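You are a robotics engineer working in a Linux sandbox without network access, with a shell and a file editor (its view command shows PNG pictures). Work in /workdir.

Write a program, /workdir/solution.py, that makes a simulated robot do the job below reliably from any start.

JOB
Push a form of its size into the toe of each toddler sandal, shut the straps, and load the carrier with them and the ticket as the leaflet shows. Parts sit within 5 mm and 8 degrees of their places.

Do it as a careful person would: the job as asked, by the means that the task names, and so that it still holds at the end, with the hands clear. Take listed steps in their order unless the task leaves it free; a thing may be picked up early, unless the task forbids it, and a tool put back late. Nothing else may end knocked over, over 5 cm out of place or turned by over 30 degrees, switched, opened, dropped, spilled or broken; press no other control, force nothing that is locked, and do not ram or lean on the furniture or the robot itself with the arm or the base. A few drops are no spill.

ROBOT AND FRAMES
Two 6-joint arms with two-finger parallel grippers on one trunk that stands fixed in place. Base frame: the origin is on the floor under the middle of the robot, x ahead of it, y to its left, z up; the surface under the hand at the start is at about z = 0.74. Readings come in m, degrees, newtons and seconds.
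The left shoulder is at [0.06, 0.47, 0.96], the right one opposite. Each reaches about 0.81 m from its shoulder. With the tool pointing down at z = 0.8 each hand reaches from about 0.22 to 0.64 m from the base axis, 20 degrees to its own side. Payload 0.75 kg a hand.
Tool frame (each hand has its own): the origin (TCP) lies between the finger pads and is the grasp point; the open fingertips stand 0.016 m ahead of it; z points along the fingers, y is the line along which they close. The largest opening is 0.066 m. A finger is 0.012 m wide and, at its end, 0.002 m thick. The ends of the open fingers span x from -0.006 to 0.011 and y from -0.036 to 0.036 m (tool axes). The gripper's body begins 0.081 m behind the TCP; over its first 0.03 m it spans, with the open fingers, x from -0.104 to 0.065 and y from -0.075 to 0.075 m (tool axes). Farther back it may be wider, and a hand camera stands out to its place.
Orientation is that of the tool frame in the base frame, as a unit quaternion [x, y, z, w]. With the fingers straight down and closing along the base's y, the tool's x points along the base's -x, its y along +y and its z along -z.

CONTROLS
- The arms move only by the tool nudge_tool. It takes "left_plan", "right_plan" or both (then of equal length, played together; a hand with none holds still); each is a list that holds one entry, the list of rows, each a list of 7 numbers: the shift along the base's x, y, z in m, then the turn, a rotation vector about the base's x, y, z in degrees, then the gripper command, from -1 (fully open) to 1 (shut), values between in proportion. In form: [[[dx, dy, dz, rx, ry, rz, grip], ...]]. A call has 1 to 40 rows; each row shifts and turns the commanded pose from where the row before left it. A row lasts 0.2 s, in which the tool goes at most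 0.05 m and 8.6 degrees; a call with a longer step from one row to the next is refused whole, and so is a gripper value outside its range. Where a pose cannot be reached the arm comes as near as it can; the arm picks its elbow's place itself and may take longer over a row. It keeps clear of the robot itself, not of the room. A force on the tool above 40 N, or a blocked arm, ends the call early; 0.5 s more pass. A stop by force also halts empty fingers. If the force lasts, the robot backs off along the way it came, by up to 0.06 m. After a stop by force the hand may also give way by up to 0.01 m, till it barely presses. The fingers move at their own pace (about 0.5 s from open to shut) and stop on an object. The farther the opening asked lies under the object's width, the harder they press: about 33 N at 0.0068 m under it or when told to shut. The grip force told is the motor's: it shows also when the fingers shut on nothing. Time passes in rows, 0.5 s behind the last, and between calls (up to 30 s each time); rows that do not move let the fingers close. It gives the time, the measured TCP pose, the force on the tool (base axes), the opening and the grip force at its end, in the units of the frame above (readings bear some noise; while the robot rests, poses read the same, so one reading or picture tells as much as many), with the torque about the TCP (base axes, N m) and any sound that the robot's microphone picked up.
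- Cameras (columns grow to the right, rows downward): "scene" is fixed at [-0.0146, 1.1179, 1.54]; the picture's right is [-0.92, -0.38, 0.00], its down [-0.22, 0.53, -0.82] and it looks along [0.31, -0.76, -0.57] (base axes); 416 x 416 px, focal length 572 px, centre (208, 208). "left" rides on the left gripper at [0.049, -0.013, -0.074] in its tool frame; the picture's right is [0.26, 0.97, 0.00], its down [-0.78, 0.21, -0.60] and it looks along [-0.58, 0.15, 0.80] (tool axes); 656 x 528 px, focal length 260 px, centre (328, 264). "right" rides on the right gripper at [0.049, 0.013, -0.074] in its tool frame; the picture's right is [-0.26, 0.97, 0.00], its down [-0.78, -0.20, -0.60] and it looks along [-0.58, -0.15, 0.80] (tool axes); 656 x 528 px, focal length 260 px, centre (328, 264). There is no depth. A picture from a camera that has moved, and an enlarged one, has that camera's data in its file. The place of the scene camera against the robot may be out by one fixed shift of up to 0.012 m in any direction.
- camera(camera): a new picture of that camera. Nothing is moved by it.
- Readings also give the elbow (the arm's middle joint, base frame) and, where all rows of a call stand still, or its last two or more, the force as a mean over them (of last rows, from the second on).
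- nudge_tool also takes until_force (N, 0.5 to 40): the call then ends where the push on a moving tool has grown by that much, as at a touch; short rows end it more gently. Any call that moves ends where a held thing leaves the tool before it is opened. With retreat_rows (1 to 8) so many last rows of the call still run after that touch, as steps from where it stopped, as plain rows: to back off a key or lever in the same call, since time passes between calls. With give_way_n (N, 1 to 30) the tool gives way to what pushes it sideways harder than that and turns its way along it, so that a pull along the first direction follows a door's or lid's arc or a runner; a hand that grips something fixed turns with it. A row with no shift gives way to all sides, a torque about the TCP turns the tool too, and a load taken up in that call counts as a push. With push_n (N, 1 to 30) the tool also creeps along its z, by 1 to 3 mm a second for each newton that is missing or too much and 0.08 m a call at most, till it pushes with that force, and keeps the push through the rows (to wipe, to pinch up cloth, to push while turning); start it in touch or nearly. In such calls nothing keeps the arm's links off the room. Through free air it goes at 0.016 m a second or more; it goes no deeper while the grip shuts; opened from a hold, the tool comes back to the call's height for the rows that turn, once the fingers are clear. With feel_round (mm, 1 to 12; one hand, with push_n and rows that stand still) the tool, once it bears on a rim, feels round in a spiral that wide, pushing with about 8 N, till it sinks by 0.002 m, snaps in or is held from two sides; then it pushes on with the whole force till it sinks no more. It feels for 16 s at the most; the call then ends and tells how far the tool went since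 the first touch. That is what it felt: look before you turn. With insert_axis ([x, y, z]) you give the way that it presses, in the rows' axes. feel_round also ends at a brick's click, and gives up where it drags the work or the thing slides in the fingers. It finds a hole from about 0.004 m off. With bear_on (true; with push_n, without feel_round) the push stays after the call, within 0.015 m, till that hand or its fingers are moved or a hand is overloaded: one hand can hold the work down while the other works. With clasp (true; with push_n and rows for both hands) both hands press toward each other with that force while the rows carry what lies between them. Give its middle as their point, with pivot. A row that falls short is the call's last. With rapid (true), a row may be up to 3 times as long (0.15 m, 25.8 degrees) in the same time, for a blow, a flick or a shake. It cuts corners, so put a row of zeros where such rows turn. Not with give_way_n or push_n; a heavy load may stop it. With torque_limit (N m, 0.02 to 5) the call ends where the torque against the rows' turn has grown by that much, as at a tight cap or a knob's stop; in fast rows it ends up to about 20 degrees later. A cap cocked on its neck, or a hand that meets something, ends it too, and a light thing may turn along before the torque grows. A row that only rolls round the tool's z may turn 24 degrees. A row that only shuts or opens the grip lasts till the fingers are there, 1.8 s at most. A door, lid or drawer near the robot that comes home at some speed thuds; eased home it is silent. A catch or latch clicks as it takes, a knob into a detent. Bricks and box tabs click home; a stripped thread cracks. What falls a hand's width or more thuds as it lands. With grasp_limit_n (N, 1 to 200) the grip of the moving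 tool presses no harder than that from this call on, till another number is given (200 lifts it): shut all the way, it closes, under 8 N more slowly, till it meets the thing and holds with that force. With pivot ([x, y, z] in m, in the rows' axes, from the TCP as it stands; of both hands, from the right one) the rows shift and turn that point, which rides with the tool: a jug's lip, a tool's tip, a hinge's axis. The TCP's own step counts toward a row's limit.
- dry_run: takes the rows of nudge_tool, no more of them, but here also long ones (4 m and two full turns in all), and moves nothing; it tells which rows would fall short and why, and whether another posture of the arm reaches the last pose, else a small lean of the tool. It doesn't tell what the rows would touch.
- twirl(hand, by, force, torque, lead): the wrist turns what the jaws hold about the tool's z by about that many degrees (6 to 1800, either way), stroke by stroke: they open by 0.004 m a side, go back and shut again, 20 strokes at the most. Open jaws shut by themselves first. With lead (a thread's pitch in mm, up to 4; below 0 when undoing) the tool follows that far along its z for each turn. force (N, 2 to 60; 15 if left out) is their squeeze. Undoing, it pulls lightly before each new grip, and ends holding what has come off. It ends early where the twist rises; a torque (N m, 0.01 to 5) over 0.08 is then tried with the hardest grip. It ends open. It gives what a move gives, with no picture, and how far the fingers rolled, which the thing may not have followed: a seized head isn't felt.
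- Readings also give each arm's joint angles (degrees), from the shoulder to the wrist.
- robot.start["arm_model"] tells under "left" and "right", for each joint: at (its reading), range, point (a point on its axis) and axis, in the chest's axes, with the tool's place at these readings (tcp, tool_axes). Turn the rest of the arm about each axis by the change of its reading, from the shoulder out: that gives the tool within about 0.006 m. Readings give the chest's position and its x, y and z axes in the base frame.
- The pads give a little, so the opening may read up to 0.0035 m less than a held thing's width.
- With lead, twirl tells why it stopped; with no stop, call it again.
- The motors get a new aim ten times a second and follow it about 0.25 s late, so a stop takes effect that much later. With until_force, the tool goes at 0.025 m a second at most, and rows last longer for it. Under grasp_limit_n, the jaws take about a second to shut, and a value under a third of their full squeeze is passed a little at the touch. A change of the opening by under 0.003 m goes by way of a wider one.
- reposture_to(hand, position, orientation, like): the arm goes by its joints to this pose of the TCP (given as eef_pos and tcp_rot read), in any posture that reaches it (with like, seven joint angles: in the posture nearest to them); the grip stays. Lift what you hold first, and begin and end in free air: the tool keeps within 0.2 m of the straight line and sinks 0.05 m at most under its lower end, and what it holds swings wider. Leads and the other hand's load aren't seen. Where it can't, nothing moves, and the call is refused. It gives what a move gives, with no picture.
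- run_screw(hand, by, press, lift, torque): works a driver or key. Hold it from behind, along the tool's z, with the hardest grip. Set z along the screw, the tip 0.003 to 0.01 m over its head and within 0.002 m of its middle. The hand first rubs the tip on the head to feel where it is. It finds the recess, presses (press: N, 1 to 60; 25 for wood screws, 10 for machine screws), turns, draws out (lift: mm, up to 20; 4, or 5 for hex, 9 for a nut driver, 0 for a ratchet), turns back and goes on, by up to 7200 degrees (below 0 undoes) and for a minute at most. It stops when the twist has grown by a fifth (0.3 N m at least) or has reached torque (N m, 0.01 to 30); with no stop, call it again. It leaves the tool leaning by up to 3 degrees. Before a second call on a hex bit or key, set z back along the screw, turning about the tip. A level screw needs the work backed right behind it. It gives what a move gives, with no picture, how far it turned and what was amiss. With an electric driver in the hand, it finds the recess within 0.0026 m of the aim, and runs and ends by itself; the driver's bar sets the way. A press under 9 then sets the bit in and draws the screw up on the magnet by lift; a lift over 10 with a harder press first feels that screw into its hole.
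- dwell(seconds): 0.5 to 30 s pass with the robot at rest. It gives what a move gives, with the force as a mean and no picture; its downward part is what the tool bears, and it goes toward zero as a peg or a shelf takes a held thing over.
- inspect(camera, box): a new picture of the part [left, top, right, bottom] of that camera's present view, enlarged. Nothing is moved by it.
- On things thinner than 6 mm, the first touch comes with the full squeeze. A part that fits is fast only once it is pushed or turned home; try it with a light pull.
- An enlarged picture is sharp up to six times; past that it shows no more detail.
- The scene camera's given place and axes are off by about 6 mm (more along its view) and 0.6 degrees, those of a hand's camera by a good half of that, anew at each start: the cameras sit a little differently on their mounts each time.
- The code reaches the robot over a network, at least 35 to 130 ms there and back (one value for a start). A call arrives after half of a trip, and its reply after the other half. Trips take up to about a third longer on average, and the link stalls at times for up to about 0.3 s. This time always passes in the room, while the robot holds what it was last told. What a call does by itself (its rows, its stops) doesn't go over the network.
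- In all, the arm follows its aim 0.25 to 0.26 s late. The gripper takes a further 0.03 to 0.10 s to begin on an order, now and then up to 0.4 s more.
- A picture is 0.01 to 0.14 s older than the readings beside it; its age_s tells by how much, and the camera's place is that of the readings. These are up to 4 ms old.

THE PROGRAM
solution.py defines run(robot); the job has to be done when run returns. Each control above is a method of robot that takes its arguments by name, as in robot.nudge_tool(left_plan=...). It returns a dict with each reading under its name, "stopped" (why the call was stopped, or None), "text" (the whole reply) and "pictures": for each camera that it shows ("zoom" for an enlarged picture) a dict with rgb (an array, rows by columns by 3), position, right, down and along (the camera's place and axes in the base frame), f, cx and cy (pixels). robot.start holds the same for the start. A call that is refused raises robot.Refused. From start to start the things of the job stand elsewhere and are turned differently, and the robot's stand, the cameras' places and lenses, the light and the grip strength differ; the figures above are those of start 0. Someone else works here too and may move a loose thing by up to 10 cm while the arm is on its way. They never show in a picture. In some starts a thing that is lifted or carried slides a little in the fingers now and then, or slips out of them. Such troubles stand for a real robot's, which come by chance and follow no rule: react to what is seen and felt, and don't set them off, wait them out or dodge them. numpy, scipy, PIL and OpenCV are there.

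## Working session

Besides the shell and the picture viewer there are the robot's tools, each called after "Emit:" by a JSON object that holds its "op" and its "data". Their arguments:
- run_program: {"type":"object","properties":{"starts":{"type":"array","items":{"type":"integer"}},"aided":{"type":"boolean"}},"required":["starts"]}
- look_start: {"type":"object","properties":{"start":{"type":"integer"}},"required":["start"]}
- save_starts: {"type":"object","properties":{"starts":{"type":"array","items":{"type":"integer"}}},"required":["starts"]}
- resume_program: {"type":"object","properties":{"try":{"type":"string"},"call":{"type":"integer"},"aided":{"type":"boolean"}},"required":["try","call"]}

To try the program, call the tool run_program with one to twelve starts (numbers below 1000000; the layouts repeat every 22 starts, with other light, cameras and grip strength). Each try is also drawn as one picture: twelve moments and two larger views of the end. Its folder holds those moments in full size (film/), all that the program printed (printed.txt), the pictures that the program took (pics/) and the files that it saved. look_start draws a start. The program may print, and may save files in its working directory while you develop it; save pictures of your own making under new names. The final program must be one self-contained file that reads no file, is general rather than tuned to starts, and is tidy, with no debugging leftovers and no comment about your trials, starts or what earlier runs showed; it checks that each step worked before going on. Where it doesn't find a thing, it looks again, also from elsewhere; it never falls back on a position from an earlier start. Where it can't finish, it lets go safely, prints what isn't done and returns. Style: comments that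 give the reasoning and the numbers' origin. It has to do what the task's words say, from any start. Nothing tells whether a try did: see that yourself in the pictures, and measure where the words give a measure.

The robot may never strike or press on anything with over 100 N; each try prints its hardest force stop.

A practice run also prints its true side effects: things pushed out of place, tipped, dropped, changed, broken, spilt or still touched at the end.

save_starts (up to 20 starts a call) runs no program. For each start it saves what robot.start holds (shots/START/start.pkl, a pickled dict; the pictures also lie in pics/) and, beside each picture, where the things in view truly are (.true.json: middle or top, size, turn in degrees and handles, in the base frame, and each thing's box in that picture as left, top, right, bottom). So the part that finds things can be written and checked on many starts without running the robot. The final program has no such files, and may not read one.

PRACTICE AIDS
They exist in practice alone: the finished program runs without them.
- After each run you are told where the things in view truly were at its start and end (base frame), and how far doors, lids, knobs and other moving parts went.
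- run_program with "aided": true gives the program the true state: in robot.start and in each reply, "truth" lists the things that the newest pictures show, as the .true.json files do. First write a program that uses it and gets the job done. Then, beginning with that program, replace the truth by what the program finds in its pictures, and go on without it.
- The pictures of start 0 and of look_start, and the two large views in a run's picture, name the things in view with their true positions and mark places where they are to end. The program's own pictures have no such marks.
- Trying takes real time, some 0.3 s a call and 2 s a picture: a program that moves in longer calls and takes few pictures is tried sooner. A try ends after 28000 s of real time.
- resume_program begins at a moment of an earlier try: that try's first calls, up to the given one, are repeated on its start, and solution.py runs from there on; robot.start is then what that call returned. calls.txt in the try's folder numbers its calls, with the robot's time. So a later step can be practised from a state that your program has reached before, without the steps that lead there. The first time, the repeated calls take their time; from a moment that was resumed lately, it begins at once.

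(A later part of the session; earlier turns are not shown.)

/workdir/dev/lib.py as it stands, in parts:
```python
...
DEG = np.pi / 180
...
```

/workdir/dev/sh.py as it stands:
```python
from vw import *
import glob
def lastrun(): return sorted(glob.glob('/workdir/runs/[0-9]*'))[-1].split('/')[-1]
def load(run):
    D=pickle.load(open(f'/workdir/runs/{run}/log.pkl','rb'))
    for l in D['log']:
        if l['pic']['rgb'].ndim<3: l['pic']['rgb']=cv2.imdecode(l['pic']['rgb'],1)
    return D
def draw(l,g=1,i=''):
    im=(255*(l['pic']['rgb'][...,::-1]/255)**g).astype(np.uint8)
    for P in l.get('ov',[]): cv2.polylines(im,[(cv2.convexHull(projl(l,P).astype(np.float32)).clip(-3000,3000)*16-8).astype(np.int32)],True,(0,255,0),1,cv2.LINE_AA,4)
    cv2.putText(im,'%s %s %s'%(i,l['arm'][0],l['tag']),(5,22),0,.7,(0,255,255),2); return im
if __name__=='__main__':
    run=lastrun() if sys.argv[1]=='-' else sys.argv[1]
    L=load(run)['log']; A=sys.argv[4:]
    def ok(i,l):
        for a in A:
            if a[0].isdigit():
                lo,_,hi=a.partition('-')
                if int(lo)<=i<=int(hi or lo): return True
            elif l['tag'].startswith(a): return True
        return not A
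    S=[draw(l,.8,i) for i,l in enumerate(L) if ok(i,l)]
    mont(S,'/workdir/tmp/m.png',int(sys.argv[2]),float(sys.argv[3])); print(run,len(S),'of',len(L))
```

View /workdir/tmp/m.png

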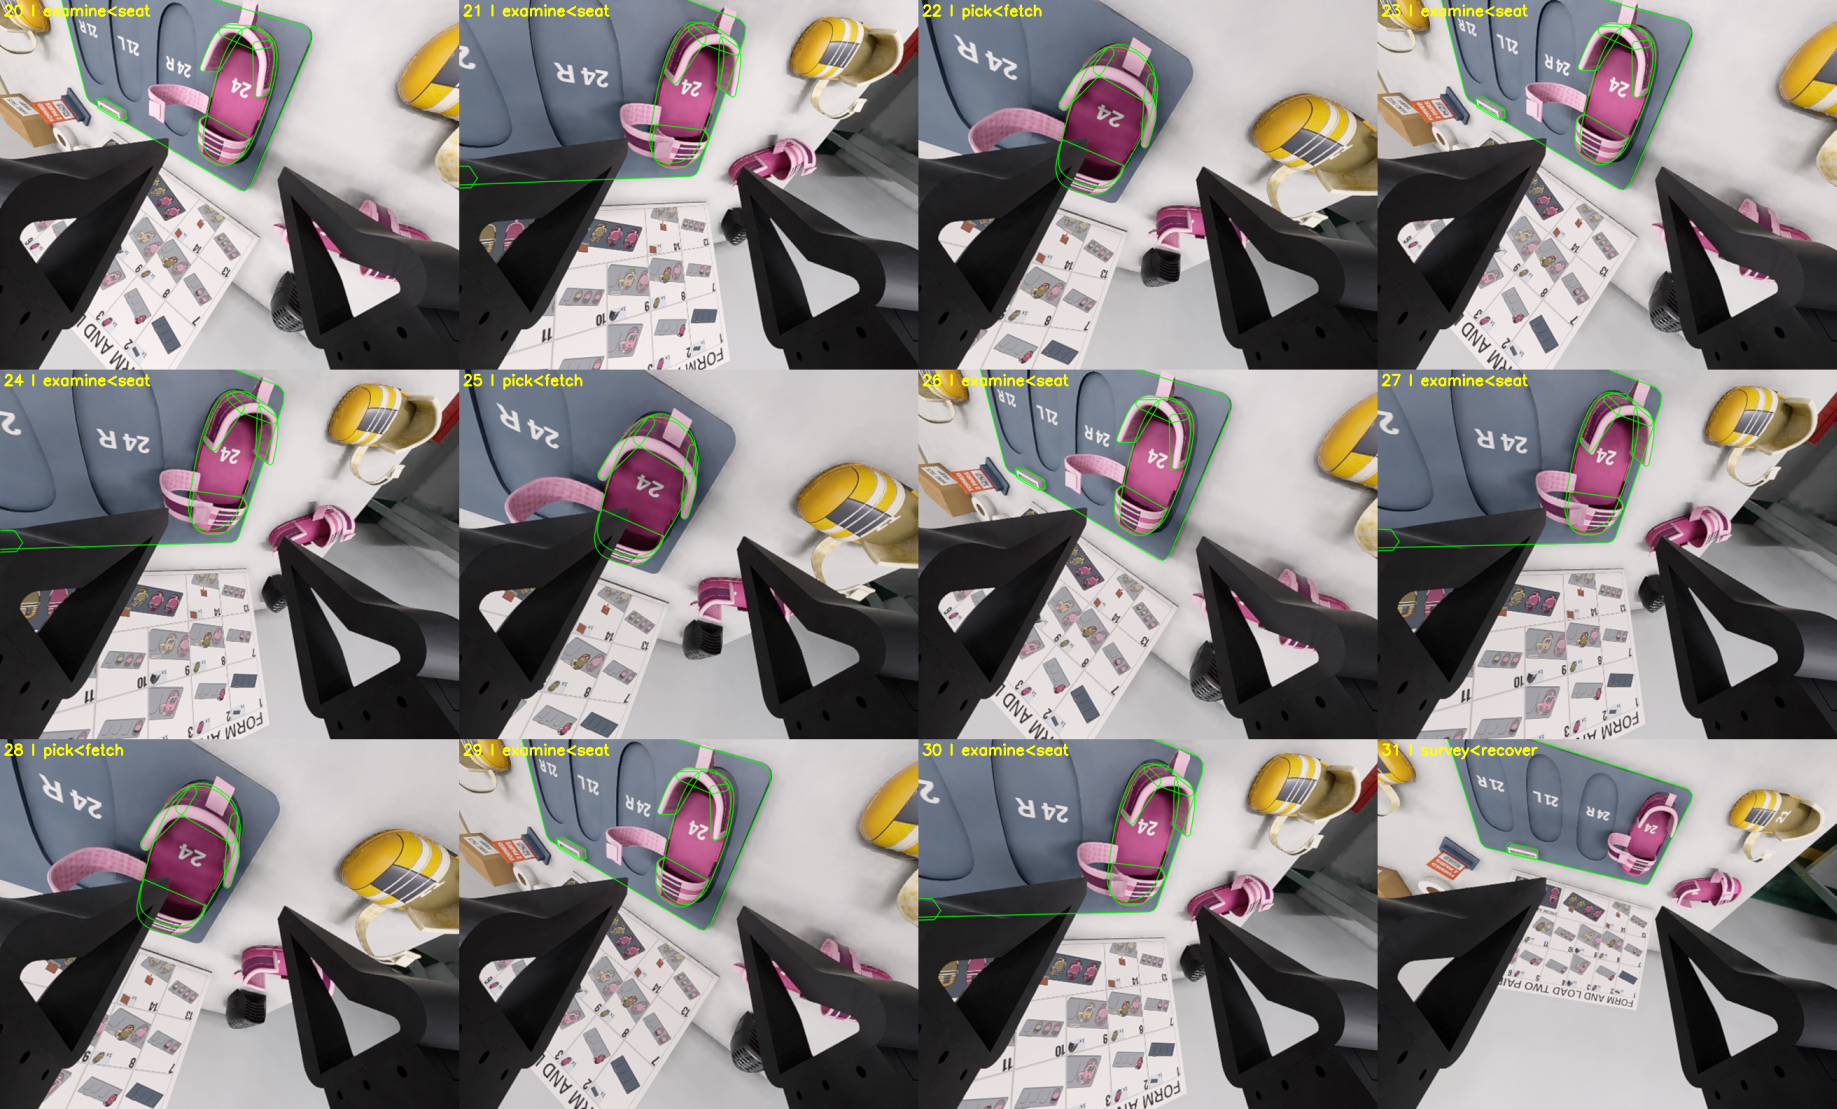

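```bash
cd /workdir/dev; cat > lg.py <<'EOF'
from off import *
D=pickle.load(open(f'/workdir/runs/{sys.argv[1]}/log.pkl','rb')); lo,hi=map(int,sys.argv[2:4])
np.set_printoptions(precision=2,suppress=True,linewidth=200,floatmode='fixed',sign=' ')
for l in D['lags']:
    if lo<=l['n']<=hi:
        P=np.vstack([l['q0'],l['path']]); 
        print(l['n'],l['arm'][0],l['tag'][:9].ljust(9),'%2d'%len(l['path']),'d',np.round(l['d'][:3]*1e3,1),'qerr',(l['q']-P[-1])/DEG,'last',((P[-1]-P[max(-3,-len(P))])/DEG)[:3],'sl',l['slack'][:3],'trim',(np.zeros(6)+l['trim'])[:3]/DEG)
print(l['stick']/DEG)
EOF
python3 lg.py 023_start8 52 146
```

```text
52 r pick<fetc 21 d [-0.40  0.60 -0.10] qerr [ 0.04  0.13 -0.14  0.18  0.26 -0.15] last [ 0.02  3.20  1.58] sl [ 1.00  1.00  1.00] trim [ 0.00  0.00  0.00]
55 r pick<fetc  6 d [-1.10 -0.00  0.70] qerr [-0.11 -0.25  0.17  0.44  0.12 -0.65] last [ 0.02  2.54  0.44] sl [ 1.00  1.00  1.00] trim [ 0.00  0.00  0.00]
56 r move<pick  1 d [ 1.20 -0.00  0.50] qerr [ 0.09 -0.12  0.01 -0.45 -0.24  0.74] last [ 0.11  0.25 -0.17] sl [ 1.00  1.00 -1.00] trim [ 0.06  0.14 -0.09]
57 r move<pick  1 d [ 0.60 -0.20  0.20] qerr [-0.19 -0.05  0.01  0.26 -0.12 -0.75] last [-0.09  0.12 -0.01] sl [-1.00  1.00 -1.00] trim [-0.02  0.19 -0.07]
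58 r pick<fetc  3 d [-0.50 -1.10  0.80] qerr [-0.08 -0.24  0.13 -0.31  0.15  0.44] last [ 0.01  1.63  0.18] sl [ 1.00  1.00  1.00] trim [ 0.00  0.00  0.00]
59 r move<pick  1 d [ 1.40  1.10  0.80] qerr [ 0.23 -0.06 -0.18 -0.30 -0.02  0.33] last [ 0.08  0.24 -0.13] sl [ 1.00  1.00 -1.00] trim [ 0.04  0.14 -0.07]
60 r move<pick  1 d [-0.60 -0.70 -0.20] qerr [-0.29 -0.00  0.07  0.49  0.07 -0.57] last [-0.23  0.06  0.18] sl [-1.00  1.00  1.00] trim [-0.13  0.14  0.08]
61 r move<pick  1 d [ 0.70  0.10 -0.00] qerr [ 0.15  0.02 -0.03 -0.49 -0.15  0.65] last [ 0.29  0.00 -0.07] sl [ 1.00  1.00 -0.82] trim [ 0.11  0.10  0.00]
63 r pick<fetc  5 d [ 1.60 -0.90 -0.30] qerr [-0.17  0.19 -0.19 -0.30 -0.06  0.42] last [-0.01 -2.30 -0.46] sl [-1.00 -1.00 -1.00] trim [ 0.00  0.00  0.00]
65 r put_down< 54 d [ 0.60  0.10  0.40] qerr [ 0.07  0.21 -0.48 -0.34  0.40  0.35] last [ 0.01  1.07  1.16] sl [ 1.00  1.00  1.00] trim [ 0.00  0.00  0.00]
66 r put_down<  3 d [ 0.70 -0.20 -0.90] qerr [ 0.01  0.17 -0.16 -0.23  0.03  0.08] last [ 0.01  0.92  0.60] sl [-0.61  1.00  1.00] trim [ 0.00  0.00  0.00]
67 r move<put_  1 d [-0.70 -1.20 -2.10] qerr [-0.01  0.20  0.02 -0.04  0.21  0.17] last [-0.01 -0.17  0.16] sl [-0.81 -1.00  1.00] trim [-0.01 -0.09  0.09]
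68 r move<put_  1 d [-0.20 -0.10 -0.70] qerr [-0.01  0.13 -0.11  0.06  0.11 -0.34] last [ 0.01 -0.20 -0.02] sl [-0.61 -1.00  0.51] trim [ 0.00 -0.21  0.05]
69 r put_down<  4 d [-1.40 -1.90  2.40] qerr [-0.00 -0.52  0.53 -0.04  0.33  0.27] last [ 0.00  0.57  0.24] sl [-0.16  1.00  1.00] trim [ 0.00  0.00  0.00]
71 r let_go<pu 10 d [ 0.90 -0.30  0.40] qerr [-0.11  0.00 -0.08  0.06  0.02 -0.23] last [-0.00 -0.71 -1.24] sl [-0.48 -1.00 -1.00] trim [ 0.00  0.00  0.00]
73 r park<trav 58 d [ 0.00  0.90  0.20] qerr [ 0.18  0.12 -0.13  0.05  0.17  0.25] last [ 0.00  0.00  0.00] sl [-1.00 -1.00  1.00] trim [ 0.00  0.00  0.00]
75 l pick<fetc 57 d [-2.10  0.30  0.40] qerr [ 0.20 -0.39  0.65 -0.16 -0.23  0.35] last [ 0.01  1.15  2.01] sl [ 1.00  1.00  1.00] trim [ 0.00  0.00  0.00]
78 l pick<fetc  6 d [ 0.50  0.00  0.60] qerr [ 0.05 -0.07  0.04 -0.30 -0.07  0.18] last [ 0.01  1.04  0.60] sl [-0.82  1.00  1.00] trim [ 0.00  0.00  0.00]
79 l pick<fetc  3 d [ 0.20  0.50  0.50] qerr [-0.05 -0.26  0.44  0.00 -0.40 -0.11] last [ 0.00  0.69  0.27] sl [-0.89  1.00  1.00] trim [ 0.00  0.00  0.00]
81 l pick<fetc  5 d [ 0.50  0.80 -1.50] qerr [-0.10  0.47 -0.67  0.09  0.71  0.00] last [-0.01 -0.93 -0.61] sl [ 0.27 -1.00 -1.00] trim [ 0.00  0.00  0.00]
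82 l put_down< 26 d [-1.10  0.10  0.00] qerr [ 0.10 -0.25  0.47 -0.16 -0.41  0.05] last [ 0.00  0.00  0.00] sl [-1.00 -1.00  1.00] trim [ 0.00  0.00  0.00]
83 l put_down<  3 d [-0.50  1.30 -1.00] qerr [-0.15  0.09  0.03  0.22  0.16 -0.19] last [ 0.01  1.33  0.36] sl [-0.79  1.00  1.00] trim [ 0.00  0.00  0.00]
84 l move<put_  1 d [-0.50  0.20 -0.50] qerr [ 0.08  0.01  0.12 -0.19 -0.05  0.45] last [ 0.15 -0.09 -0.03] sl [ 1.00 -1.00  0.14] trim [ 0.09 -0.04 -0.02]
85 l put_down<  4 d [-1.50  0.80  1.80] qerr [-0.05 -0.52  0.56  0.23 -0.19 -0.26] last [ 0.00  0.78  0.14] sl [-0.69  1.00  1.00] trim [ 0.00  0.00  0.00]
87 l let_go<pu 10 d [ 0.40  0.10  0.50] qerr [ 0.05 -0.06  0.03 -0.28 -0.09  0.32] last [ 0.22 -1.49 -0.33] sl [ 1.00 -1.00 -1.00] trim [ 0.00  0.00  0.00]
88 l open_up<e  3 d [ 0.30  0.00  1.40] qerr [ 0.04 -0.23  0.12 -0.20 -0.16  0.09] last [-0.01 -1.12 -0.96] sl [-0.67 -1.00 -1.00] trim [ 0.00  0.00  0.00]
90 l examine<s 19 d [-1.00  0.20  0.60] qerr [ 0.05 -0.24  0.23 -0.11 -0.04  0.16] last [ 0.00  0.00  0.00] sl [-1.00 -1.00  1.00] trim [ 0.00  0.00  0.00]
93 l examine<s 49 d [-0.20 -0.60 -6.90] qerr [ 0.07  0.48  0.44  0.01 -0.51  0.30] last [-0.00  0.00 -0.00] sl [ 1.00  1.00 -1.00] trim [ 0.00  0.00  0.00]
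95 l pick<fetc 39 d [ 0.30 -0.30  1.90] qerr [ 0.05 -0.09 -0.26 -0.07  0.37 -0.14] last [ 0.02  2.21  1.69] sl [-0.56  1.00  1.00] trim [ 0.00  0.00  0.00]
98 l pick<fetc  6 d [-0.70  0.20  1.30] qerr [ 0.01 -0.26  0.16  0.09  0.08 -0.24] last [ 0.01  1.45  0.41] sl [-0.77  1.00  1.00] trim [ 0.00  0.00  0.00]
99 l move<pick  1 d [ 1.10 -0.60  0.70] qerr [ 0.01  0.00 -0.14 -0.10 -0.08  0.14] last [-0.01  0.26 -0.16] sl [-1.00  1.00 -1.00] trim [-0.01  0.14 -0.09]
100 l move<pick  1 d [-0.70  0.10 -0.50] qerr [-0.11  0.05 -0.05  0.51  0.18 -0.39] last [-0.01 -0.00  0.14] sl [-1.00  0.96  1.00] trim [-0.01  0.10  0.04]
101 l pick<fetc  3 d [-0.60  0.80  0.10] qerr [-0.07 -0.12  0.19  0.10 -0.01 -0.06] last [ 0.01  0.94  0.18] sl [ 1.00  1.00  1.00] trim [ 0.00  0.00  0.00]
102 l move<pick  1 d [ 1.40 -1.40  1.00] qerr [ 0.01  0.06 -0.34  0.10  0.03  0.02] last [ 0.07  0.12 -0.19] sl [ 1.00  1.00 -1.00] trim [ 0.04  0.07 -0.11]
103 l move<pick  1 d [-0.20  0.00 -0.20] qerr [ 0.02  0.06 -0.09  0.01  0.18  0.12] last [-0.01 -0.06  0.34] sl [ 0.68 -0.57  1.00] trim [ 0.02  0.00  0.16]
105 l pick<fetc  5 d [-0.10  0.30  0.40] qerr [ 0.03 -0.03 -0.04 -0.14  0.20  0.20] last [-0.01 -1.32 -0.42] sl [-0.83 -1.00 -1.00] trim [ 0.00  0.00  0.00]
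106 l put_down<  8 d [-0.00  0.20 -0.40] qerr [ 0.05 -0.05  0.22 -0.26 -0.30  0.23] last [ 0.00  0.00  0.00] sl [ 1.00  1.00 -1.00] trim [ 0.00  0.00  0.00]
107 l put_down<  3 d [-1.90  0.30 -2.10] qerr [ 0.05  0.18  0.10  0.23  0.15 -0.16] last [ 0.01  1.33  0.35] sl [ 0.15  1.00  1.00] trim [ 0.00  0.00  0.00]
108 l move<put_  1 d [ 2.00 -0.20  0.90] qerr [-0.11 -0.01 -0.17 -0.07 -0.20  0.08] last [-0.05 -0.18 -0.10] sl [-1.00 -1.00 -1.00] trim [-0.03 -0.10 -0.05]
109 l move<put_  1 d [-1.60  1.10 -1.40] qerr [-0.07 -0.03  0.35  0.23 -0.09 -0.49] last [ 0.11  0.01  0.17] sl [ 1.00 -0.75  1.00] trim [ 0.06 -0.06  0.08]
110 l move<put_  1 d [ 1.10 -0.80  0.90] qerr [-0.02 -0.03 -0.15  0.03 -0.10  0.28] last [ 0.07  0.03 -0.35] sl [ 1.00 -0.03 -1.00] trim [ 0.09 -0.03 -0.19]
111 l move<put_  1 d [-2.30  0.90 -1.30] qerr [ 0.19 -0.03  0.35 -0.36  0.10  0.08] last [ 0.02  0.03  0.15] sl [ 1.00  0.65  1.00] trim [ 0.08  0.00 -0.03]
112 l move<put_  1 d [ 1.80 -1.30  1.60] qerr [-0.13  0.04 -0.45  0.44  0.14 -0.35] last [-0.19  0.03 -0.35] sl [-1.00  1.00 -1.00] trim [-0.08  0.02 -0.27]
113 l move<put_  1 d [ 1.40  0.20  0.40] qerr [-0.11 -0.02 -0.05 -0.06 -0.21  0.07] last [ 0.13 -0.04  0.45] sl [ 1.00  0.06  1.00] trim [ 0.03 -0.01  0.13]
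114 l put_down<  4 d [-0.40  0.50  3.70] qerr [-0.06 -0.57  0.18  0.17  0.28  0.05] last [ 0.00  0.79  0.13] sl [ 1.00  1.00  1.00] trim [ 0.00  0.00  0.00]
116 l let_go<pu 10 d [ 0.20 -0.40  2.00] qerr [ 0.08 -0.21 -0.05 -0.16  0.09  0.18] last [ 0.23 -1.49 -0.32] sl [ 1.00 -1.00 -1.00] trim [ 0.00  0.00  0.00]
117 l open_up<e  3 d [-0.50 -1.40  1.70] qerr [ 0.13 -0.36  0.27  0.09 -0.41  0.15] last [-0.01 -1.17 -0.99] sl [-1.00 -1.00 -1.00] trim [ 0.00  0.00  0.00]
119 l examine<s 19 d [ 0.30  0.20  0.50] qerr [-0.16 -0.02  0.05  0.41  0.03 -0.27] last [ 0.00  0.00  0.00] sl [-1.00 -1.00  1.00] trim [ 0.00  0.00  0.00]
122 l examine<s 49 d [ 0.50  0.60  0.60] qerr [-0.12 -0.28  0.39  0.13 -0.28 -0.20] last [ 0.00  0.00  0.00] sl [ 1.00  1.00 -1.00] trim [ 0.00  0.00  0.00]
125 l pick<fetc 40 d [ 0.10  0.60  0.00] qerr [-0.04 -0.07  0.12 -0.09 -0.09  0.55] last [ 0.02  2.27  1.74] sl [-0.55  1.00  1.00] trim [ 0.00  0.00  0.00]
128 l pick<fetc  6 d [-0.10  1.70  0.20] qerr [-0.16 -0.10  0.11  0.04  0.15 -0.15] last [ 0.01  1.46  0.41] sl [-0.77  1.00  1.00] trim [ 0.00  0.00  0.00]
129 l move<pick  1 d [ 1.10 -1.00  1.30] qerr [ 0.03 -0.09 -0.11 -0.07 -0.14  0.15] last [ 0.16  0.10 -0.11] sl [ 1.00  1.00 -1.00] trim [ 0.09  0.06 -0.06]
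130 l move<pick  1 d [-1.40  0.70 -0.50] qerr [ 0.03 -0.01  0.09  0.05  0.28 -0.37] last [-0.03  0.09  0.11] sl [ 0.25  1.00  1.00] trim [ 0.04  0.10  0.03]
131 l move<pick  1 d [ 0.30 -1.00  0.30] qerr [ 0.03 -0.02 -0.01  0.14 -0.21  0.34] last [-0.03  0.01 -0.09] sl [-0.43  1.00 -1.00] trim [ 0.01  0.08 -0.04]
132 l move<pick  1 d [ 0.60  0.00 -0.20] qerr [ 0.01  0.12 -0.17 -0.15  0.12  0.10] last [-0.03  0.02  0.01] sl [-1.00  1.00 -0.67] trim [-0.01  0.07 -0.02]
133 l pick<fetc  3 d [-0.60  0.30  0.30] qerr [ 0.01 -0.07  0.04  0.03  0.17  0.23] last [ 0.01  0.94  0.18] sl [-0.86  1.00  1.00] trim [ 0.00  0.00  0.00]
135 l pick<fetc  5 d [ 1.10  0.30 -1.30] qerr [-0.01  0.30 -0.22 -0.33  0.01  0.24] last [-0.01 -1.32 -0.42] sl [-1.00 -1.00 -1.00] trim [ 0.00  0.00  0.00]
136 l put_down<  8 d [-0.60 -0.30 -0.70] qerr [ 0.06  0.09 -0.01  0.03  0.06  0.12] last [ 0.00  0.00  0.00] sl [ 1.00  1.00 -1.00] trim [ 0.00  0.00  0.00]
137 l put_down<  3 d [-0.70 -0.80 -0.10] qerr [ 0.05 -0.10  0.20  0.22 -0.30 -0.40] last [ 0.01  1.32  0.36] sl [-0.25  1.00  1.00] trim [ 0.00  0.00  0.00]
138 l move<put_  1 d [ 0.20  0.90 -0.10] qerr [-0.10  0.12 -0.21  0.04  0.39  0.14] last [-0.05  0.10 -0.20] sl [-1.00  1.00 -1.00] trim [-0.03  0.05 -0.11]
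139 l move<put_  1 d [-1.00 -0.10 -1.20] qerr [ 0.13  0.07  0.17 -0.18 -0.13  0.19] last [ 0.10 -0.12  0.21] sl [ 1.00 -1.00  1.00] trim [ 0.05 -0.04  0.07]
140 l move<put_  1 d [ 1.60 -0.50  2.10] qerr [-0.05  0.07 -0.62  0.05  0.65 -0.43] last [-0.13 -0.07 -0.17] sl [-1.00 -1.00 -1.00] trim [-0.06 -0.08 -0.07]
141 l move<put_  1 d [-1.00  0.70 -2.20] qerr [-0.05 -0.08  0.69  0.04 -0.91  0.19] last [ 0.05 -0.07  0.62] sl [ 0.34 -1.00  1.00] trim [-0.00 -0.10  0.39]
142 l move<put_  1 d [ 1.00 -1.60  1.30] qerr [ 0.13  0.17 -0.62 -0.07  0.55  0.08] last [ 0.05  0.08 -0.69] sl [ 1.00  1.00 -1.00] trim [ 0.04 -0.02 -0.21]
143 l move<put_  1 d [-0.80 -0.60 -0.90] qerr [ 0.11  0.14 -0.08  0.03  0.14 -0.14] last [-0.13 -0.17  0.62] sl [-1.00 -1.00  1.00] trim [-0.07 -0.13  0.29]
144 l put_down<  4 d [ 1.00 -0.70  4.60] qerr [-0.02 -0.65  0.18  0.05 -0.16 -0.14] last [ 0.00  0.78  0.14] sl [-0.83  1.00  1.00] trim [ 0.00  0.00  0.00]
146 l let_go<pu  9 d [ 0.40  0.40 -0.20] qerr [-0.07  0.05 -0.05  0.00  0.01 -0.15] last [ 0.28 -1.80 -0.38] sl [ 1.00 -1.00 -1.00] trim [ 0.00  0.00  0.00]
[ 0.11  0.47  0.40  0.13  0.21  0.20]
```

```bash
cd /workdir && ls && wc -l src/*.py dev/*.py && cat mk.sh && cat src/p1_geometry.py src/p2_arm.py
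```

```text
__pycache__
chk.py
dev
mk.sh
mont.py
pics
runs
shots
solution.py
src
start0
tab.py
tmp
   136 src/p1_geometry.py
   241 src/p2_arm.py
   188 src/p3_view.py
    92 src/p4_shapes.py
   136 src/p5_fit.py
   321 src/p6_things.py
   336 src/p7_plan.py
   196 src/p8_cell.py
   288 src/p9_job.py
    61 dev/ba.py
    72 dev/base0.py
    29 dev/carve.py
    20 dev/d1.py
    13 dev/d2.py
    85 dev/devlib.py
   141 dev/devlib_old.py
     1 dev/e0.py
    30 dev/e1.py
    24 dev/e10.py
    10 dev/e11.py
    15 dev/e12.py
    17 dev/e2.py
    13 dev/e3.py
    27 dev/e4.py
    33 dev/e5.py
    38 dev/e6.py
    21 dev/e7.py
    25 dev/e8.py
    58 dev/e9.py
    39 dev/errm.py
    77 dev/fitshape.py
    68 dev/fitshape2.py
    20 dev/fitshape3.py
    32 dev/fitshape4.py
    60 dev/fitshape5.py
    20 dev/fitshape6.py
    30 dev/fr.py
    20 dev/fr2.py
    26 dev/fr3.py
    25 dev/fr4.py
    24 dev/fr5.py
    54 dev/ins.py
    25 dev/lay.py
    13 dev/lay2.py
    10 dev/lay3.py
     8 dev/lg.py
  2019 dev/lib.py
    32 dev/off.py
    52 dev/pl1.py
    17 dev/pl2.py
    11 dev/pl3.py
    21 dev/recal.py
    24 dev/sh.py
     6 dev/t1.py
    14 dev/t2.py
    18 dev/t3.py
    12 dev/t4.py
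    12 dev/top.py
    43 dev/vw.py
  5499 total
#!/bin/bash
cd /workdir; cat src/p*.py dev/devlib.py dev/$1.py > solution.py; cat src/p*.py dev/devlib.py > dev/lib.py; python3 -m py_compile solution.py
import contextlib
import copy
import functools
import itertools

import cv2
import numpy as np
from scipy.interpolate import CubicSpline
from scipy.optimize import least_squares, linear_sum_assignment
from scipy.spatial import ConvexHull
from scipy.spatial.transform import Rotation

DEG = np.pi / 180
MM = 0.001
TABLE = 0.74


class Failed(Exception):
    """A step did not work out; the message says which."""


# ---------------------------------------------------------------- geometry

def rot(axis, angle):
    """Rotation about the x (0), y (1) or z (2) axis."""
    c, s = np.cos(angle), np.sin(angle)
    i, j = (axis + 1) % 3, (axis + 2) % 3
    R = np.eye(3)
    R[i, i], R[i, j], R[j, i], R[j, j] = c, -s, s, c
    return R


def exp_rot(vector):
    return cv2.Rodrigues(np.asarray(vector, float))[0]


def log_rot(R):
    return Rotation.from_matrix(R).as_rotvec()


def frame(position=(0, 0, 0), R=np.eye(3)):
    T = np.eye(4)
    T[:3, :3], T[:3, 3] = R, position
    return T


def small_motion(x):
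    """Pose from a shift and a rotation vector."""
    return frame(x[:3], exp_rot(x[3:6]))


def flat(x, y, yaw, z=TABLE):
    """Pose of a thing that stands level."""
    return frame((x, y, z), rot(2, yaw))


HALF_TURN = frame(R=rot(2, np.pi))


def inv(T):
    return frame(-T[:3, 3] @ T[:3, :3], T[:3, :3].T)


def apply(T, points):
    return np.asarray(points) @ T[:3, :3].T + T[:3, 3]


def shifted(T, shift):
    """The pose moved along the base's axes."""
    return frame(shift) @ T


def raised(T, height):
    return shifted(T, (0, 0, height))


def backed(T, distance):
    """The tool's pose drawn back along its fingers."""
    return T @ frame((0, 0, -distance))


def mm(*values):
    return np.array(values, float) * MM


def yaw_of(T):
    return np.arctan2(T[1, 0], T[0, 0])


def tilt_of(T):
    return np.arccos(np.clip(T[2, 2], -1, 1))


def wrap(angle):
    return (angle + np.pi) % (2 * np.pi) - np.pi


def gap(A, B):
    """Distance and angle between two poses."""
    cosine = (np.sum(A[:3, :3] * B[:3, :3]) - 1) / 2
    return np.linalg.norm(A[:3, 3] - B[:3, 3]), np.arccos(np.clip(cosine, -1, 1))


def difference(A, B):
    """Shift and rotation vector from B to A, in the base's axes."""
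    return np.r_[A[:3, 3] - B[:3, 3], log_rot(A[:3, :3] @ B[:3, :3].T)]


def between(A, B, share):
    turn = log_rot(B[:3, :3] @ A[:3, :3].T)
    return frame(A[:3, 3] + share * (B[:3, 3] - A[:3, 3]), exp_rot(share * turn) @ A[:3, :3])


def unit(v):
    return v / np.maximum(np.linalg.norm(v, axis=-1, keepdims=True), 1e-12)


def pointing(heading, lean=0.0, side=0.0):
    """Tool orientation: fingers down, closing across `heading`, which is the way the hand's camera faces.

    The fingertips are then swung by `lean` toward the heading and by `side` to the left of it.
    """
    return rot(2, heading) @ rot(0, side) @ rot(1, np.pi - lean)


def resample(points, step, closed=True):
    """Evenly spaced points along a polyline."""
    line = np.vstack([points, points[:1]]) if closed else np.asarray(points)
    length = np.r_[0, np.cumsum(np.linalg.norm(np.diff(line, axis=0), axis=1))]
    at = np.linspace(0, length[-1], max(int(length[-1] / step), 2) + 1)
    at = at[:-1] if closed else at
    return np.stack([np.interp(at, length, column) for column in line.T], axis=1)


def at_height(points, z):
    return np.c_[points[:, :2], np.broadcast_to(z, len(points))]


# ---------------------------------------------------------------- the arms

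# Link sizes, worked out from robot.start["arm_model"]; the upper arm is cranked.
UPPER_ARM, CRANK, FOREARM, HAND = 0.30585, 11.23 * DEG, 0.3, 0.1997
JOINTS = [0, 1, 3, 4, 5, 6]         # the third of the seven readings is a dummy
# Working range of the joints: some degrees inside their stops, and away from the straight
# elbow and the straight wrist, where small steps of the tool need large ones of the joints.
JOINT_LOW = np.array([-120, -60, 22, -150, 10, -168]) * DEG
JOINT_HIGH = np.array([120, 68, 145, 150, 120, 168]) * DEG
# Expected size of the errors that calibration solves for, in the order of Arm.errors:
# joint zeros, camera shift and turn on its mount, shift and tilt of the arm's foot.
ERROR_SIZES = np.r_[np.array([1.5, 1.5, 1.5, 4, 2, 2]) * DEG, [4 * MM] * 3, [0.4 * DEG] * 3,
                    [5 * MM] * 3, [0.4 * DEG] * 2]
# The joints are soft: they sag under the arm's weight (per N m) and stick inside a band
# (at no load, and per N m). Measured by stepping each joint to and fro in free air.
SAG = np.array([0, 0.17, 0.095, 0.65, 0.35, 0]) * DEG
STICK = np.array([0.2, 0.6, 0.57, 0.1, 0.22, 0.28]) * DEG
STICK_PER_LOAD = np.array([0, 0.085, 0, 0, 0, 0]) * DEG
SCATTER = np.repeat([0.8 * MM, 0.2 * DEG], 3)       # of the tool's pose, when all that is made up for
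ROW_SHIFT, ROW_TURN = 0.049, 8.4 * DEG      # just inside what one row may do
FULL_OPENING = 0.066


class Arm:
    """One arm: calibrated kinematics, and moves that make up for sag and friction.

    Poses are true tool poses in the table's frame; joint angles are as the motors read them.
    """

    def __init__(self, robot, name):
        self.robot, self.name, self.reply = robot, name, robot.start
        self.side = 1 if name == "left" else -1
        model = robot.start["arm_model"][name]
        self.shoulder = np.add(robot.start["chest position"], model["point"][1])
        self.errors = np.zeros(len(ERROR_SIZES))
        self.joints = np.array(model["at"])[JOINTS] * DEG
        self.mount = inv(self.ideal_pose(self.joints)) @ stated_camera_pose(robot.start["pictures"][name])
        self.wanted = self.joints.copy()
        self.command = self.ideal_pose(self.joints - SAG * self.weight_torques(self.joints))
        self.slack = np.zeros(6)            # the side of its friction band that each joint is on, -1 to 1
        self.stick = STICK.copy()
        # Covariance of the errors of the two things that are learnt on the way: command and stick.
        self.doubt = np.diag(np.r_[5 * SCATTER, [0.1 * DEG] * 6] ** 2)
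        self.grip = -1.0
        self.clicks = 0                     # heard during this arm's moves
        self.whites = []                    # the table's colour in this hand's pictures

    # -- kinematics

    def links(self, q):
        """Elbow, wrist and the orientations of shoulder, forearm, wrist and tool."""
        s = -self.side
        turret = rot(2, s * q[0])
        elbow = self.shoulder + UPPER_ARM * turret @ rot(1, q[1] + CRANK)[:, 2]
        forearm = turret @ rot(1, q[1] + q[2]) @ rot(2, s * q[3])
        tool = forearm @ rot(1, q[4]) @ rot(2, s * q[5])
        return elbow, elbow + FOREARM * forearm[:, 2], turret, forearm, tool

    def ideal_pose(self, q):
        _, wrist, _, _, tool = self.links(q)
        return frame(wrist + HAND * tool[:, 2], tool)

    def ideal_joints(self, T):
        """Inverse of ideal_pose with the elbow up, for a pose or an array of them; NaN when out of reach."""
        s = -self.side
        x, y, z = np.moveaxis(T[..., :3, 3] - HAND * T[..., :3, 2] - self.shoulder, -1, 0)
        cosine = (x * x + y * y + z * z - UPPER_ARM ** 2 - FOREARM ** 2) / (2 * UPPER_ARM * FOREARM)
        bend, azimuth = np.arccos(np.where(np.abs(cosine) <= 1, cosine, np.nan)), np.arctan2(y, x)
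        upper = np.arctan2(np.hypot(x, y), z) - np.arctan2(FOREARM * np.sin(bend), UPPER_ARM + FOREARM * cosine)
        ca, sa, cp, sp = np.cos(azimuth), np.sin(azimuth), np.cos(upper + bend), np.sin(upper + bend)
        forearm = np.array([[ca * cp, sa * cp, -sp], [-sa, ca, 0 * ca], [ca * sp, sa * sp, cp]])
        M = np.einsum("ij...,...jk->ik...", forearm, T[..., :3, :3])
        return np.stack([s * azimuth, upper - CRANK, bend + CRANK, s * np.arctan2(M[1, 2], M[0, 2]),
                         np.arccos(np.clip(M[2, 2], -1, 1)), s * np.arctan2(M[2, 1], -M[2, 0])], axis=-1)

    def foot(self, errors):
        tilt = exp_rot([errors[15], errors[16], 0])
        return frame(self.shoulder + errors[12:15] - tilt @ self.shoulder, tilt)

    def tool_pose(self, q, errors=None):
        errors = self.errors if errors is None else errors
        return self.foot(errors) @ self.ideal_pose(q + errors[:6])

    def camera_mount(self, errors=None):
        errors = self.errors if errors is None else errors
        return frame(self.mount[:3, 3] + errors[6:9], exp_rot(errors[9:12]) @ self.mount[:3, :3])

    def camera_pose(self, q, errors=None):
        return self.tool_pose(q, errors) @ self.camera_mount(errors)

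    def solve(self, poses):
        """Joint readings that put the tool at the poses."""
        return self.ideal_joints(inv(self.foot(self.errors)) @ poses) - self.errors[:6]

    def margin(self, poses):
        """How far the joints are inside their working range at the poses; negative outside it."""
        q = self.solve(poses)
        return np.nan_to_num(np.minimum(q - JOINT_LOW, JOINT_HIGH - q).min(axis=-1), nan=-1.0)

    def weight_torques(self, q):
        """Gravity's torque on each joint, from rough link masses (the scale is absorbed in SAG)."""
        elbow, wrist, turret, forearm, tool = self.links(q)
        hand = (0.9, wrist + tool @ (-0.01, 0, 0.09))
        lower = (0.75, elbow + 0.6 * (wrist - elbow))
        upper = (0.8, self.shoulder + 0.7 * (elbow - self.shoulder))

        def about(axis, point, *loads):
            lever = sum(mass * (centre - point) for mass, centre in loads)
            return 9.81 * (axis[1] * lever[0] - axis[0] * lever[1])

        return np.array([0, about(turret[:, 1], self.shoulder, upper, lower, hand),
                         about(turret[:, 1], elbow, lower, hand), about(-self.side * forearm[:, 2], wrist, hand),
                         about(forearm[:, 1], wrist, hand), 0])

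    # -- readings

    @property
    def pose(self):
        return self.tool_pose(self.joints)

    @property
    def goal(self):
        """Where the last move was meant to end."""
        return self.tool_pose(self.wanted)

    @property
    def opening(self):
        return self.reply[self.name + "_opening"]

    def take_reading(self, reply):
        self.reply = reply
        self.clicks += any("heard" in line and "click" in line for line in reply["text"].splitlines())
        coarse = np.array(reply[self.name + "_joint angles"])[JOINTS] * DEG
        # The position is told more finely than the joint angles, so the angles are worked back from it.
        q = self.ideal_joints(frame(reply[self.name + "_eef_pos"], self.ideal_pose(coarse)[:3, :3]))
        self.joints = q if np.abs(q - coarse).max() < 1 * DEG else coarse

    # -- moves

    def send(self, commands, **options):
        """Play commanded poses, one a row, split where a row would be too long."""
        rows, last = [], self.command
        for T in commands:
            shift, turn = T[:3, 3] - last[:3, 3], log_rot(T[:3, :3] @ last[:3, :3].T)
            parts = int(max(np.linalg.norm(shift) / ROW_SHIFT, np.linalg.norm(turn) / ROW_TURN)) + 1
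            rows += [[*(shift / parts).tolist(), *(turn / parts / DEG).tolist(), self.grip]] * parts
            last = T
        self.command = last
        for first in range(0, len(rows), 40):
            reply = self.robot.nudge_tool(**{self.name + "_plan": [rows[first:first + 40]]}, **options)
            self.take_reading(reply)
            if reply["stopped"]:
                self.rebase()
                raise Failed(f"the {self.name} arm was stopped: {reply['stopped']}")

    def rebase(self):
        """After a stop the robot holds about the pose that it reads; the next free move tells how nearly."""
        self.command = self.ideal_pose(self.joints)
        self.wanted, self.slack = self.joints.copy(), np.zeros(6)
        self.doubt[:6, :6] += np.diag((15 * SCATTER) ** 2)

    def lead(self, q):
        """The joint command that brings the joints to q: ahead by the sag and by the friction band."""
        load = self.weight_torques(q)
        return q - SAG * load + self.slack * (self.stick + STICK_PER_LOAD * np.abs(load))

    def follow(self, path, free=True, trim=0.0, **options):
        """Run through joint angles, one set a row. In free air the lag that is left over is learnt."""
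        commands, last = [], self.joints
        for q in path:
            self.slack = np.clip(self.slack + (q - last) / (0.04 * DEG), -1, 1)
            commands.append(self.ideal_pose(self.lead(q) + trim))
            last = q
        self.wanted = last
        self.send(commands + commands[-1:], **options)
        if free:
            self.learn()

    def learn(self):
        """One step of a Kalman filter on the tool's miss, which errors of command and stick add up to."""
        wanted = self.ideal_pose(self.wanted)
        per_joint = [difference(self.ideal_pose(self.wanted + 1e-4 * step), wanted) / 1e-4 for step in np.eye(6)]
        slopes = np.c_[np.eye(6), -np.transpose(per_joint) * self.slack]
        self.doubt[:6, :6] += np.diag((0.2 * SCATTER) ** 2)
        spread = slopes @ self.doubt @ slopes.T + np.diag(SCATTER ** 2)
        miss = difference(self.ideal_pose(self.joints), wanted)
        if miss @ np.linalg.solve(spread, miss) < 60:       # a larger miss means that something was touched
            gain = self.doubt @ slopes.T @ np.linalg.inv(spread)
            x = gain @ miss
            self.command = frame(self.command[:3, 3] + x[:3], exp_rot(x[3:6]) @ self.command[:3, :3])
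            self.stick += x[6:]
            self.doubt -= gain @ slopes @ self.doubt
        else:
            self.doubt[:6, :6] += np.diag(SCATTER ** 2)

    def settle(self, tolerance, tries=6):
        """Close in on the goal until the tool is within the tolerance."""
        for _ in range(tries):
            distance, angle = gap(self.pose, self.goal)
            if distance < tolerance and angle < 12 * tolerance:
                break
            if distance > 0.007:        # far more than the scatter: pushing on would lean on something
                raise Failed(f"something is in the way of the {self.name} hand")
            unexplained = np.nan_to_num(self.ideal_joints(self.command) - self.lead(self.joints))
            self.follow([self.wanted], free=False, trim=0.7 * unexplained)

    def straight_path(self, last, poses, step):
        rows = []
        for T in poses:
            distance, angle = gap(last, T)
            count = int(max(distance / step, angle / min(8 * step, 7 * DEG))) + 1
            rows += [between(last, T, (k + 1) / count) for k in range(count)]
            last = T
        if self.margin(rows).min() < -2 * DEG:
            raise Failed(f"the {self.name} arm cannot reach along its way")
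        return list(self.solve(rows))

    def move(self, *poses, step=0.02, tolerance=None, free=True):
        """Straight lines through the poses, `step` metres a row."""
        self.follow(self.straight_path(self.goal, poses, step), free)
        if tolerance:
            self.settle(tolerance)

    def joint_path(self, start, end, step=0.035):
        """Joint angles blended from start to end, easing in and out."""
        swing = np.abs(end - start)
        count = int(max(swing @ (0.6, 0.6, 0.4, 0.15, 0.2, 0) / step, np.linalg.norm(swing[2:]) / (6.5 * DEG))) + 3
        speeds = np.minimum(np.minimum(np.arange(count), np.arange(count)[::-1]) + 1, 3)
        return [start + share * (end - start) for share in np.cumsum(speeds) / speeds.sum()]

    def swing(self, T):
        """By the joints to T; only for poses high above the table."""
        if self.margin(T) < 0:
            raise Failed(f"the {self.name} arm cannot reach its lookout")
        self.follow(self.joint_path(self.wanted, self.solve(T)))

    def set_opening(self, opening, **options):
        self.grip = float(np.clip(1 - 2 * opening / FULL_OPENING, -1, 1))
        self.send([self.command] * 3, **options)
```

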